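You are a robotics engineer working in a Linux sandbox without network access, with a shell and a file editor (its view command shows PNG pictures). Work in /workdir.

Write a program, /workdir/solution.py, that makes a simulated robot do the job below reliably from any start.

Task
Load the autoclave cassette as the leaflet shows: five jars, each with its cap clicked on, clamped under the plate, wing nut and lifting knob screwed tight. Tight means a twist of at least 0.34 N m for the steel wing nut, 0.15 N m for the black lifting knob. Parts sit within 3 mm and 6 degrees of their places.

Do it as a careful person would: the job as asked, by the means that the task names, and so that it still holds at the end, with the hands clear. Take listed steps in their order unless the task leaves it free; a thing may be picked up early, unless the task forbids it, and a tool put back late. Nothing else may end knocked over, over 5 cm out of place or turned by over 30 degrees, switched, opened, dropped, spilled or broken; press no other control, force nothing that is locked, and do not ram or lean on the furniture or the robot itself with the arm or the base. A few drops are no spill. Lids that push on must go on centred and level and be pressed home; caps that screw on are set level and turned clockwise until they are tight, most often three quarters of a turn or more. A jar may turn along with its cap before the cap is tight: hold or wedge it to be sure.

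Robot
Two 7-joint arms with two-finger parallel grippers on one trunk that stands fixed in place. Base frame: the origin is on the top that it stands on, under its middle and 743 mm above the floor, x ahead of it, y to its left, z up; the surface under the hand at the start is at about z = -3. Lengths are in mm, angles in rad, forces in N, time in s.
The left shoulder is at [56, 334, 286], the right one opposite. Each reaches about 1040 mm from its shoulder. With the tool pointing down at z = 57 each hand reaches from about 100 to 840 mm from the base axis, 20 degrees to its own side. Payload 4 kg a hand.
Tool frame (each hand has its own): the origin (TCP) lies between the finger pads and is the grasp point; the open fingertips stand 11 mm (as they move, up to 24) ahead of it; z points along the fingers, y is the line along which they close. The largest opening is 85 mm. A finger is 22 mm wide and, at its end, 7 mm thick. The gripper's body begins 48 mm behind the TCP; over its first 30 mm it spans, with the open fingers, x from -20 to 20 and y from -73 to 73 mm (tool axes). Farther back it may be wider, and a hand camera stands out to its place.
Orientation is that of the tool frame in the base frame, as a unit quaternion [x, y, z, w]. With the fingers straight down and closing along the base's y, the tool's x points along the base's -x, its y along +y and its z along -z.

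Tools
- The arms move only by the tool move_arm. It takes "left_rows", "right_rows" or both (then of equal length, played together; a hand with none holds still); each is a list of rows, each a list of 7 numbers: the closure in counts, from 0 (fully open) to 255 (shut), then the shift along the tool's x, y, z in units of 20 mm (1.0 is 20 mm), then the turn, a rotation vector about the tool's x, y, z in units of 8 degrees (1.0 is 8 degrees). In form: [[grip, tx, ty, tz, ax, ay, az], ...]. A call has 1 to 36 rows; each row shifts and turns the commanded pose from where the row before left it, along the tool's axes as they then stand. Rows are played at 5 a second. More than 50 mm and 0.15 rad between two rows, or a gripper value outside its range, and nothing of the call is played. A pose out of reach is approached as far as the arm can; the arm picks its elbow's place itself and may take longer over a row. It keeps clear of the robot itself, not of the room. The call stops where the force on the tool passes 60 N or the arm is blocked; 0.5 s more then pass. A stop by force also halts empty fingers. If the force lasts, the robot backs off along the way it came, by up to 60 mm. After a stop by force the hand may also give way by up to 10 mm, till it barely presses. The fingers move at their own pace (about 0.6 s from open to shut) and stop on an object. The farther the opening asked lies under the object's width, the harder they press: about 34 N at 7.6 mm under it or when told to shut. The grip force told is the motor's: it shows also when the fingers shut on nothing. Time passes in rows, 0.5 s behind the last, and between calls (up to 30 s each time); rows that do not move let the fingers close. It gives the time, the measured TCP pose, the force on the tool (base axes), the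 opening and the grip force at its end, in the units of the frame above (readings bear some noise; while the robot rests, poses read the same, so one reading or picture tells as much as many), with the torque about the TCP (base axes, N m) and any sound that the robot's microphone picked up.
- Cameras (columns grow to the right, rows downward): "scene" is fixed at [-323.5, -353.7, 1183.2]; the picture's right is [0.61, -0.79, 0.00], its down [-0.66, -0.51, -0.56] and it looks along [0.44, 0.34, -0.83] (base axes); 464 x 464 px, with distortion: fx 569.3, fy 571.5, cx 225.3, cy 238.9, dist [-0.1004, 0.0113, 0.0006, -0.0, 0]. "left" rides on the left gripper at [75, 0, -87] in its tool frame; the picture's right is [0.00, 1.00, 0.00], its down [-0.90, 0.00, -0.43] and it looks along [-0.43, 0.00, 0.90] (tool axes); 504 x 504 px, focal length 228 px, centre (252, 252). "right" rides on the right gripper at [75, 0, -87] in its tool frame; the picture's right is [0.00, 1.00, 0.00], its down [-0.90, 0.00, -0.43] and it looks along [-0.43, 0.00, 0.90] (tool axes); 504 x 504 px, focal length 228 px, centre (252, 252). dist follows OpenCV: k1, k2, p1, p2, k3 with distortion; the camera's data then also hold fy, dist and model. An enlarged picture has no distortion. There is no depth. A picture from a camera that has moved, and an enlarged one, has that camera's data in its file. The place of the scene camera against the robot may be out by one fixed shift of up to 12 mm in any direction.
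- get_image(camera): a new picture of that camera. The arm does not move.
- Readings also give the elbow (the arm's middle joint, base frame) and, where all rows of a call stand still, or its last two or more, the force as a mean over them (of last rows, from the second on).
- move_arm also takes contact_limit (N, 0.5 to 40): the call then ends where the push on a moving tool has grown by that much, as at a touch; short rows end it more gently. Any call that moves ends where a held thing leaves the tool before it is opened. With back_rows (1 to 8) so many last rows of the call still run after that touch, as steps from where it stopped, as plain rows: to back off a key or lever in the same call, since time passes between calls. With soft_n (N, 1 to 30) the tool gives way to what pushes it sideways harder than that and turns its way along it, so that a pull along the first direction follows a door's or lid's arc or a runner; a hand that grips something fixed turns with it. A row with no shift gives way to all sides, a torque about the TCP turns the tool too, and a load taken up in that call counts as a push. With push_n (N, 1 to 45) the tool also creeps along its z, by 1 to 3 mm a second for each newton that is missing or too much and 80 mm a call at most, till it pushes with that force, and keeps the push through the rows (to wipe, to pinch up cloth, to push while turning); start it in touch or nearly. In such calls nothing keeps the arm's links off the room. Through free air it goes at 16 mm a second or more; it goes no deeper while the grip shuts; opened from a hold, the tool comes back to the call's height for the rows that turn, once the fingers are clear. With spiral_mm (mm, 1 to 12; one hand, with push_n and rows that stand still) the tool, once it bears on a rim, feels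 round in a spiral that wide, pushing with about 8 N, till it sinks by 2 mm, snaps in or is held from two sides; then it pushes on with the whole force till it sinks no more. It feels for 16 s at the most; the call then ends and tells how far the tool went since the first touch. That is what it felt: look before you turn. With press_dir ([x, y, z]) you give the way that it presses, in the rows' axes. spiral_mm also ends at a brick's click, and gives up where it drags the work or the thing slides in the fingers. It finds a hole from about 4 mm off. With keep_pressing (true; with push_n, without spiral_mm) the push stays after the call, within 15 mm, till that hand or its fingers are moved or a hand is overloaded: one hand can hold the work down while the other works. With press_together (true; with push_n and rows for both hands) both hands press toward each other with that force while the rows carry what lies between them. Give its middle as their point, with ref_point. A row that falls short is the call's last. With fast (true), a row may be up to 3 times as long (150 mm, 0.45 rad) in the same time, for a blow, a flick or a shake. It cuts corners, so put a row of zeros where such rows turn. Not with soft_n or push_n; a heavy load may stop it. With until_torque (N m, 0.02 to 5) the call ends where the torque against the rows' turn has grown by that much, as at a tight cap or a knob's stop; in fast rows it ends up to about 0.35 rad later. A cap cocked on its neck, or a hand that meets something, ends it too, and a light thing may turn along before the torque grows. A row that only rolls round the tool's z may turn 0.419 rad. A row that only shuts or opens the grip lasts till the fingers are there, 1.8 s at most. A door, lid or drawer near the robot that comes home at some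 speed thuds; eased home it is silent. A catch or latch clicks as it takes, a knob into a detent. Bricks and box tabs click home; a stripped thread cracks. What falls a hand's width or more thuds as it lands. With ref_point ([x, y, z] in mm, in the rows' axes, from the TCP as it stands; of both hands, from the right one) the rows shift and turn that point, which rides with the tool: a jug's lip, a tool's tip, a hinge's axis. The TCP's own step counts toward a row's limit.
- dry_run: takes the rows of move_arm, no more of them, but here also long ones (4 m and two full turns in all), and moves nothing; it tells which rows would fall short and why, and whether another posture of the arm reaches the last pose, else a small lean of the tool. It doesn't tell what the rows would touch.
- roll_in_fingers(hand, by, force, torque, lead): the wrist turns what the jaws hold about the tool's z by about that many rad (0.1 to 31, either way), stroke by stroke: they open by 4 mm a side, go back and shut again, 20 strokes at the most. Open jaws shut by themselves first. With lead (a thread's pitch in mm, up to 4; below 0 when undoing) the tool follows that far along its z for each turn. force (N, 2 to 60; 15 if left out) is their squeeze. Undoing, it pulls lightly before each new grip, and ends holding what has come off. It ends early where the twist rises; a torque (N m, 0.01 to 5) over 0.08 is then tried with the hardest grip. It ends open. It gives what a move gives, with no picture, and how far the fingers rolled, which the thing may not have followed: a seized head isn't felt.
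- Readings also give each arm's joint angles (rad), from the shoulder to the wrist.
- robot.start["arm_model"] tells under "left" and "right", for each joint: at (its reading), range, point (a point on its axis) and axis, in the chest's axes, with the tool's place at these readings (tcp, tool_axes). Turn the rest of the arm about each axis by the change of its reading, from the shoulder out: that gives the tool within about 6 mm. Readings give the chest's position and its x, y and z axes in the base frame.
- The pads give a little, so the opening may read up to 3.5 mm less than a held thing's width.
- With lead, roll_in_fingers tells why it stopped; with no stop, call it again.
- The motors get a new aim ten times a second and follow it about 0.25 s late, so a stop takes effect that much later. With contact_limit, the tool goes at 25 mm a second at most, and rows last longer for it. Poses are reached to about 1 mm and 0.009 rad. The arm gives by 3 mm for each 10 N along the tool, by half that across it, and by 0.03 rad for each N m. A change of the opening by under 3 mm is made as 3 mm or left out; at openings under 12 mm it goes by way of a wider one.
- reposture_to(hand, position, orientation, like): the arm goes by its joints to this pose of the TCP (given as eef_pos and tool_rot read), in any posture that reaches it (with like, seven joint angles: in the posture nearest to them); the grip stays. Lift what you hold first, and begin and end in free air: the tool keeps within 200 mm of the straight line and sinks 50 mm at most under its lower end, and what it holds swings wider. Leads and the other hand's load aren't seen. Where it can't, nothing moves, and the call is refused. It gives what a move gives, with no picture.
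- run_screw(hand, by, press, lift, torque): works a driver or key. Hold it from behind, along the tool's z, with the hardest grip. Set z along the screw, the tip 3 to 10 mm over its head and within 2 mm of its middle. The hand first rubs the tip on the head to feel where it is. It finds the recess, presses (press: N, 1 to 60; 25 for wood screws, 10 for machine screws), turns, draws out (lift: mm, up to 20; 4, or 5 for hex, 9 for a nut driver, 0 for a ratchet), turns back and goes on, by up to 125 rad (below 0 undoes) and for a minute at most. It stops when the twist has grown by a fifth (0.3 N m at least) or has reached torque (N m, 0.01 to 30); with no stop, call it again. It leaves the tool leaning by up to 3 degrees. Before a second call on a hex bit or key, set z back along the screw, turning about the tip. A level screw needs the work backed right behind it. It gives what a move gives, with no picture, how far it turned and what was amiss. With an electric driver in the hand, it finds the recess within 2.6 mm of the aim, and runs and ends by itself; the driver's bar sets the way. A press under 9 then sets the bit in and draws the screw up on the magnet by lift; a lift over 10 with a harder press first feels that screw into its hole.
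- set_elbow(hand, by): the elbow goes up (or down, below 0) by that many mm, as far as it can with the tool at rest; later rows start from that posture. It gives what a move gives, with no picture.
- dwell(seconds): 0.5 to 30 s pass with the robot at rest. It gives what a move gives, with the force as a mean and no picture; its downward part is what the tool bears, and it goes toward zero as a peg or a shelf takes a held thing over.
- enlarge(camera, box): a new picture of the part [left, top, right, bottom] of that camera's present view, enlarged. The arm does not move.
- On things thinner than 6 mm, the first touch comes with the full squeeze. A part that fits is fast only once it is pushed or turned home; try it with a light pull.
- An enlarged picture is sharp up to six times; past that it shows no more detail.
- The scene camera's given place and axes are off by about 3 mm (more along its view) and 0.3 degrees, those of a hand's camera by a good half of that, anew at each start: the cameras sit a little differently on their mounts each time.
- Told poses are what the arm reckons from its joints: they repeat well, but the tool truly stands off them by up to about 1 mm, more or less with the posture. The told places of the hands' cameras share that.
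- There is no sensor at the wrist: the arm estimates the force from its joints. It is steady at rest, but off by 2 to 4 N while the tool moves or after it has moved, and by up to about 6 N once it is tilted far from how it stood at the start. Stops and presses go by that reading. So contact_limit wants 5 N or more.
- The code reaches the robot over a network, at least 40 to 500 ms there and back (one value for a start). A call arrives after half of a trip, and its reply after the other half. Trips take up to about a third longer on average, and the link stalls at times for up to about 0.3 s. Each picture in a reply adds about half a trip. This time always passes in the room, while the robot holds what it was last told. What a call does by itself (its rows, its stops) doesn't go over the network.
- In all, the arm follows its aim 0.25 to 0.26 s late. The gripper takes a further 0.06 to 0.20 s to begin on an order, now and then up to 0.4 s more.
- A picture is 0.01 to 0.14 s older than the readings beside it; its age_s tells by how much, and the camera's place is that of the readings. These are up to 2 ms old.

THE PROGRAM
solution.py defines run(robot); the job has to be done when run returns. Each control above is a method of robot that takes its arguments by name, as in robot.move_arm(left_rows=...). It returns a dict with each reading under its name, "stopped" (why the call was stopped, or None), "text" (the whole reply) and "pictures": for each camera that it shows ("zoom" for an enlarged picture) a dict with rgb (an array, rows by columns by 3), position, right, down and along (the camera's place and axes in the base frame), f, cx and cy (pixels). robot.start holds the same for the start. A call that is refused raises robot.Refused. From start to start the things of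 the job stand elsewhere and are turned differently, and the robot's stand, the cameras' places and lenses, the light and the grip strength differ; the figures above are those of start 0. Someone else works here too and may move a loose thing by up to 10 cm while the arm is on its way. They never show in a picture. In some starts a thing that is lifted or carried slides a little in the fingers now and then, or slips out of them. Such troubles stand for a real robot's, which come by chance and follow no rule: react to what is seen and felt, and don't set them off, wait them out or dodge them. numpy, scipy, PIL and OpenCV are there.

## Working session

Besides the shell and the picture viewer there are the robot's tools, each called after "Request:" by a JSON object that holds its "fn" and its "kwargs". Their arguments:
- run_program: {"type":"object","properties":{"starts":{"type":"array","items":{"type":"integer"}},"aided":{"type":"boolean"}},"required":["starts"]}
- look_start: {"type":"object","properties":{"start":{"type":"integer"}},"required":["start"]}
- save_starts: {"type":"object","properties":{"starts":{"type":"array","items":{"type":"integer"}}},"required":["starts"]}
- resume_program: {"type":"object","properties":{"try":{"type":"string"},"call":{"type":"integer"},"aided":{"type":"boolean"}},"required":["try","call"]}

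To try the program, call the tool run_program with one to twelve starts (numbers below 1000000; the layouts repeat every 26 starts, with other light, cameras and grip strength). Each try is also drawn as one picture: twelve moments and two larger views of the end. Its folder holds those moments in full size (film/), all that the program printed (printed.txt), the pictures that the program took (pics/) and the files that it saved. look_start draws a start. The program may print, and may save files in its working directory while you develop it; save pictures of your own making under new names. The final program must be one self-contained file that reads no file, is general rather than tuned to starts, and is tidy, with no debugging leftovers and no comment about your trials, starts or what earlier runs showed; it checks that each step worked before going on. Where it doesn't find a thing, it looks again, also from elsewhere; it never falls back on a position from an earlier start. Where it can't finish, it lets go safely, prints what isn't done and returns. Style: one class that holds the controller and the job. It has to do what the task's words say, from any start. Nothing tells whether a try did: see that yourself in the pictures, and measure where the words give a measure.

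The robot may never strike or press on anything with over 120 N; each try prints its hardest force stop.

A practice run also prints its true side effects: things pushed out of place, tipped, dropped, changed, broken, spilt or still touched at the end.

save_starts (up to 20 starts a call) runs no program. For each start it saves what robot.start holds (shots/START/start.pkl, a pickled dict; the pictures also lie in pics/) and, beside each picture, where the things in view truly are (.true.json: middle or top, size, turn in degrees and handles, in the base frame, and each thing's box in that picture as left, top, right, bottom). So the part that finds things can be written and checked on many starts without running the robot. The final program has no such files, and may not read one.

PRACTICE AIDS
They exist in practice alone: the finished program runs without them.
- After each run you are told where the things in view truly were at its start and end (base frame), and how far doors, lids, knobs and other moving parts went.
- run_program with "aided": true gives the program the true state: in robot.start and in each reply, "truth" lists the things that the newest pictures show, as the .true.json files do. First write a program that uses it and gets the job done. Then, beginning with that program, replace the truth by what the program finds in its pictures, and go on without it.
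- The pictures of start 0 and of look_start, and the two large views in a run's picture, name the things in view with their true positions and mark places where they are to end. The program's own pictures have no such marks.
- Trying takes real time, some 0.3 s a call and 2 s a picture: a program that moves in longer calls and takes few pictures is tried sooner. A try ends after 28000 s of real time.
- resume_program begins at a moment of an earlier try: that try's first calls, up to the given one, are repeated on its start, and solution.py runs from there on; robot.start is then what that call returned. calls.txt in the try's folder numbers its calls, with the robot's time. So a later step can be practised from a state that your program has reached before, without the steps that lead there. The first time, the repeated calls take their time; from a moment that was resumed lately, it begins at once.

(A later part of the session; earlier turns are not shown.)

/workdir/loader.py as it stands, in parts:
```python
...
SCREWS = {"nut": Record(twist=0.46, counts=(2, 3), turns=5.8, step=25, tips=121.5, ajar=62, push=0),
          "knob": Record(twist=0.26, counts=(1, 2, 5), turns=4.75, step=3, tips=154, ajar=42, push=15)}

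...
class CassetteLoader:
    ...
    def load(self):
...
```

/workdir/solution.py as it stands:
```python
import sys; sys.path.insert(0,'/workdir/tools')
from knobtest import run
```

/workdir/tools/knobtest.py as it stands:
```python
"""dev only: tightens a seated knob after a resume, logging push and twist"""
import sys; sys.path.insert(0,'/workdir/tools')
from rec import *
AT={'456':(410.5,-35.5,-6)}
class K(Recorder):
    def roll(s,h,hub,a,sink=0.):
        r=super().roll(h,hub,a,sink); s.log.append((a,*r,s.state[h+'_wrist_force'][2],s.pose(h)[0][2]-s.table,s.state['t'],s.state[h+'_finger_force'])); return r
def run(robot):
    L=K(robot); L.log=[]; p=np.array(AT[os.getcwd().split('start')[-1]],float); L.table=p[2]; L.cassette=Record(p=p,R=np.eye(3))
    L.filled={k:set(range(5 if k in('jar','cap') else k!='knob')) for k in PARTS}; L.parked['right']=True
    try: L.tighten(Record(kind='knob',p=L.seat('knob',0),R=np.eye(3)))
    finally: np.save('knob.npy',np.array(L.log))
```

```bash
cd /workdir && n=$(grep enlarge runs/045_start456/calls.txt | tail -1 | cut -d' ' -f1); sed -n "$n,$((n+15))p" runs/045_start456/calls.txt | tr '\n' '|'
```

```text
767 1015.9 s enlarge|768 1018.1 s move_arm|769 1021.0 s move_arm|770 1026.5 s move_arm|771 1028.0 s move_arm|772 1029.1 s move_arm|773 1030.3 s move_arm|774 1030.5 s dry_run|775 1033.1 s move_arm|776 1035.5 s move_arm|777 1038.2 s move_arm|778 1040.4 s move_arm|779 1042.2 s move_arm|780 1043.0 s move_arm|781 1043.9 s move_arm|782 1044.8 s move_arm|
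```

Request:
{"fn": "resume_program", "kwargs": {"try": "045_start456", "call": 773}}

```text
start 456: the program ran to its end; ended at 1228 s after 172 calls; force stops 0; side effects: none; picture: runs/046_start456/film.png
truly, at the start (base frame, mm): steel cassette base middle [401.0, -30.0, 65.0], turned -77.0 degrees; squash paste jar middle [376.0, 427.0, 29.0], turned -170.0 degrees; squash paste jar middle [388.0, 249.0, 37.0], turned 11.0 degrees; squash paste jar middle [570.0, 28.0, 29.0], turned 121.0 degrees; squash paste jar middle [455.0, 355.0, 37.0], turned 32.0 degrees; squash paste jar middle [193.0, 262.0, 37.0], turned 150.0 degrees; clamping plate middle [478.0, -221.0, 12.0], turned 7.0 degrees; red buffer ring middle [253.0, -159.0, 0.0], turned 137.0 degrees; gold press-on cap middle [172.0, -63.0, -1.0], turned 137.0 degrees; gold press-on cap middle [215.0, 63.0, 4.0], turned -160.0 degrees; gold press-on cap middle [275.0, 421.0, -1.0], turned -14.0 degrees; gold press-on cap middle [191.0, 177.0, 6.0], turned 31.0 degrees; gold press-on cap middle [459.0, 167.0, 7.0], turned -53.0 degrees; steel wing nut middle [431.0, -414.0, 12.0], turned -19.0 degrees; black lifting knob middle [411.0, -355.0, 16.0], turned 84.0 degrees; paste jar board middle [336.0, 221.0, -2.0], turned -79.0 degrees
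truly, at the end (base frame, mm): steel cassette base middle [413.0, -37.0, 65.0], turned -90.0 degrees; squash paste jar middle [394.0, 19.0, 41.0], turned 165.0 degrees; squash paste jar middle [462.0, -72.0, 41.0], turned -40.0 degrees; squash paste jar middle [461.0, -2.0, 41.0], turned 96.0 degrees; squash paste jar middle [395.0, -94.0, 40.0], turned -78.0 degrees; squash paste jar middle [354.0, -37.0, 41.0], turned 113.0 degrees; clamping plate middle [414.0, -36.0, 89.0], turned 18.0 degrees; red buffer ring middle [414.0, -36.0, 105.0], turned 148.0 degrees; gold press-on cap middle [394.0, 19.0, 73.0], turned -152.0 degrees; gold press-on cap middle [395.0, -94.0, 73.0], turned -2.0 degrees; gold press-on cap middle [354.0, -37.0, 73.0], turned -14.0 degrees; gold press-on cap middle [462.0, -72.0, 73.0], turned -81.0 degrees; steel wing nut middle [413.0, -37.0, 121.0], turned 70.0 degrees; black lifting knob middle [413.0, -37.0, 146.0], turned 88.0 degrees; cassette parts board middle [436.0, -295.0, -2.0], turned -79.0 degrees; paste jar board middle [336.0, 221.0, -2.0], turned -79.0 degrees
truly, parts that move: radio volume knob turns from 0 (shut) to 270 (open) degrees: 0 at the start, 0 to 0 on the way, 0 at the end
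the knob is tight: 0.39 N m after 4.89 turns
```

```bash
cd /workdir && cat > /tmp/k.py <<'E'
import numpy as np,glob
f=sorted(glob.glob('/workdir/runs/*_start456/knob.npy'))[-1]; R=np.load(f); F=R[R[:,0]>0]; B=(F[:,1:3]-np.median(F[:30,1:3],0)).mean(1); T=np.cumsum(F[:,0])/2/np.pi
print(f,'baseline',np.median(F[:30,1:3],0).round(2),'open Fz',R[R[:,0]<0][:,3].round(0))
for i in [0,1,2,3,*range(32,38),*range(38,len(F),3),len(F)-1]: print('%.2f tw %.2f Fz %.0f z %.1f'%(T[i],B[i],F[i,3],F[i,4]),end=' | ')
E
python /tmp/k.py
```

```text
/workdir/runs/046_start456/knob.npy baseline [-0.04 -0.02] open Fz [-0. -1. -1. -0. -1. -0.  0. -1. -1. -1.]
0.05 tw 0.10 Fz 9 z 178.4 | 0.11 tw 0.07 Fz 9 z 178.3 | 0.16 tw -0.05 Fz 9 z 178.2 | 0.22 tw -0.07 Fz 8 z 178.3 | 1.60 tw -0.04 Fz 9 z 176.8 | 1.66 tw -0.02 Fz 10 z 176.7 | 1.72 tw -0.10 Fz 9 z 176.6 | 1.78 tw 0.01 Fz 8 z 176.6 | 1.83 tw 0.07 Fz 9 z 176.6 | 1.88 tw 0.07 Fz 9 z 176.3 | 1.92 tw 0.06 Fz 9 z 176.9 | 2.07 tw -0.02 Fz 9 z 176.7 | 2.23 tw -0.05 Fz 7 z 176.5 | 2.38 tw -0.06 Fz 8 z 176.4 | 2.53 tw -0.05 Fz 10 z 176.2 | 2.69 tw -0.01 Fz 9 z 176.0 | 2.84 tw -0.07 Fz 10 z 176.1 | 2.98 tw 0.10 Fz 9 z 175.5 | 3.09 tw 0.06 Fz 8 z 175.2 | 3.24 tw 0.09 Fz 8 z 175.0 | 3.35 tw 0.04 Fz 9 z 174.9 | 3.47 tw 0.12 Fz 8 z 175.4 | 3.57 tw 0.05 Fz 8 z 175.3 | 3.72 tw 0.02 Fz 8 z 175.0 | 3.84 tw 0.02 Fz 8 z 174.9 | 3.98 tw 0.06 Fz 9 z 175.2 | 4.11 tw -0.03 Fz 8 z 175.0 | 4.28 tw 0.08 Fz 9 z 174.9 | 4.38 tw 0.00 Fz 8 z 174.8 | 4.53 tw 0.06 Fz 8 z 174.1 | 4.67 tw -0.05 Fz 7 z 173.8 | 4.81 tw 0.01 Fz 7 z 173.6 | 4.83 tw 0.05 Fz 6 z 173.5 | 4.86 tw 0.12 Fz 6 z 173.5 | 4.88 tw 0.26 Fz 6 z 173.7 | 4.89 tw 0.39 Fz 10 z 174.1 | 
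```

```bash
cd /workdir && sed -i 's/tips=154, ajar=42, push=15)/tips=154, ajar=42, push=26)/' loader.py && diff loader.py /tmp/loader_v11.py; sed -i 's/\[0,1,2,3,\*range(32,38),\*range(38,len(F),3),len(F)-1\]/[*range(0,len(F)-8,12),*range(len(F)-8,len(F))]/' /tmp/k.py
```

```text
75c75
<           "knob": Record(twist=0.26, counts=(1, 2, 5), turns=4.75, step=3, tips=154, ajar=42, push=26)}
---
>           "knob": Record(twist=0.26, counts=(1, 2, 5), turns=4.75, step=3, tips=154, ajar=42, push=15)}
```

Request:
{"fn": "resume_program", "kwargs": {"try": "045_start456", "call": 773}}

```text
start 456: the program ran to its end; ended at 1231 s after 178 calls; force stops 0; side effects: none; picture: runs/047_start456/film.png
truly, at the start (base frame, mm): steel cassette base middle [401.0, -30.0, 65.0], turned -77.0 degrees; squash paste jar middle [376.0, 427.0, 29.0], turned -170.0 degrees; squash paste jar middle [388.0, 249.0, 37.0], turned 11.0 degrees; squash paste jar middle [570.0, 28.0, 29.0], turned 121.0 degrees; squash paste jar middle [455.0, 355.0, 37.0], turned 32.0 degrees; squash paste jar middle [193.0, 262.0, 37.0], turned 150.0 degrees; clamping plate middle [478.0, -221.0, 12.0], turned 7.0 degrees; red buffer ring middle [253.0, -159.0, 0.0], turned 137.0 degrees; gold press-on cap middle [172.0, -63.0, -1.0], turned 137.0 degrees; gold press-on cap middle [215.0, 63.0, 4.0], turned -160.0 degrees; gold press-on cap middle [275.0, 421.0, -1.0], turned -14.0 degrees; gold press-on cap middle [191.0, 177.0, 6.0], turned 31.0 degrees; gold press-on cap middle [459.0, 167.0, 7.0], turned -53.0 degrees; steel wing nut middle [431.0, -414.0, 12.0], turned -19.0 degrees; black lifting knob middle [411.0, -355.0, 16.0], turned 84.0 degrees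; paste jar board middle [336.0, 221.0, -2.0], turned -79.0 degrees
truly, at the end (base frame, mm): steel cassette base middle [414.0, -36.0, 65.0], turned -90.0 degrees; squash paste jar middle [396.0, 20.0, 41.0], turned 165.0 degrees; squash paste jar middle [463.0, -72.0, 41.0], turned -41.0 degrees; squash paste jar middle [463.0, -2.0, 41.0], turned 96.0 degrees; squash paste jar middle [396.0, -93.0, 40.0], turned -79.0 degrees; squash paste jar middle [355.0, -36.0, 41.0], turned 112.0 degrees; clamping plate middle [415.0, -36.0, 89.0], turned 17.0 degrees; red buffer ring middle [415.0, -36.0, 105.0], turned 147.0 degrees; steel wing nut middle [414.0, -36.0, 121.0], turned 69.0 degrees; black lifting knob middle [414.0, -36.0, 146.0], turned 87.0 degrees; cassette parts board middle [436.0, -295.0, -2.0], turned -79.0 degrees; paste jar board middle [336.0, 221.0, -2.0], turned -79.0 degrees; pink balsam middle [569.0, -620.0, 230.0], turned 101.0 degrees
the knob is tight: 0.45 N m after 4.89 turns
```

```bash
cd /workdir && python /tmp/k.py
```

```text
/workdir/runs/047_start456/knob.npy baseline [-0.08 -0.03] open Fz [-0. -2. -0. -1.  0. -0. -0. -1. -1. -0.]
0.05 tw 0.04 Fz 14 z 178.2 | 0.71 tw -0.03 Fz 15 z 176.8 | 1.28 tw 0.01 Fz 14 z 177.5 | 1.82 tw 0.02 Fz 14 z 177.2 | 2.28 tw 0.04 Fz 14 z 177.8 | 2.95 tw -0.03 Fz 13 z 178.7 | 3.47 tw 0.09 Fz 15 z 178.9 | 3.94 tw -0.03 Fz 14 z 179.6 | 4.52 tw 0.09 Fz 14 z 179.7 | 4.82 tw 0.01 Fz 13 z 179.3 | 4.83 tw 0.12 Fz 14 z 179.3 | 4.84 tw 0.07 Fz 14 z 179.3 | 4.85 tw 0.23 Fz 14 z 179.2 | 4.86 tw 0.01 Fz 14 z 179.2 | 4.87 tw 0.29 Fz 14 z 179.3 | 4.87 tw 0.38 Fz 14 z 179.0 | 4.88 tw 0.26 Fz 12 z 179.0 | 4.89 tw 0.45 Fz 15 z 180.7 | 
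```

```bash
cd /workdir && cp /tmp/loader_v11.py loader.py && cp loader.py solution.py && cmp solution.py runs/044_start416/solution.py && cmp solution.py runs/045_start466/solution.py && echo identical; grep -n -E "^(import|from|class) |print\(|open\(|/workdir|/tmp|truth|TODO" solution.py; awk 'length>120' solution.py | wc -l; (cd /tmp && mkdir -p solo && cp /workdir/solution.py solo/ && cd solo && python -c "import solution; print(solution.run)"); cat runs/04[45]_*/printed.txt | sed -E 's/: [0-9].*//' | sort | uniq -c; for k in nut knob; do grep -h "the $k is tight" runs/04[45]_*/printed.txt | awk '{print $5}' | sort -n | sed -n '1p;$p' | tr '\n' ' '; done
```

```text
identical
6:from contextlib import suppress
7:from itertools import islice
8:from types import SimpleNamespace as Record
10:import cv2
11:import numpy as np
12:from scipy.ndimage import median_filter
13:from scipy.spatial.transform import Rotation
417:class CassetteLoader:
1203:            print(f"the {held.kind} has slipped out of the fingers")
1430:            print("there is no jar under the cap")
1559:                    print(f"the {kind} is tight: {twists[-1]:.2f} N m after {thread.turns:.2f} turns")
1583:            print("a cap has popped off its jar under the plate")
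1638:            print("the cassette is loaded")
1641:            print(f"stopped: {trouble}; not fitted: {left}")
0
<function run at 0x7f54c02b4400>
     24 the cassette is loaded
      3 the jar has slipped out of the fingers
     24 the knob is tight
     24 the nut is tight
      1 the plate has slipped out of the fingers
0.55 1.16 0.38 1.06 
```

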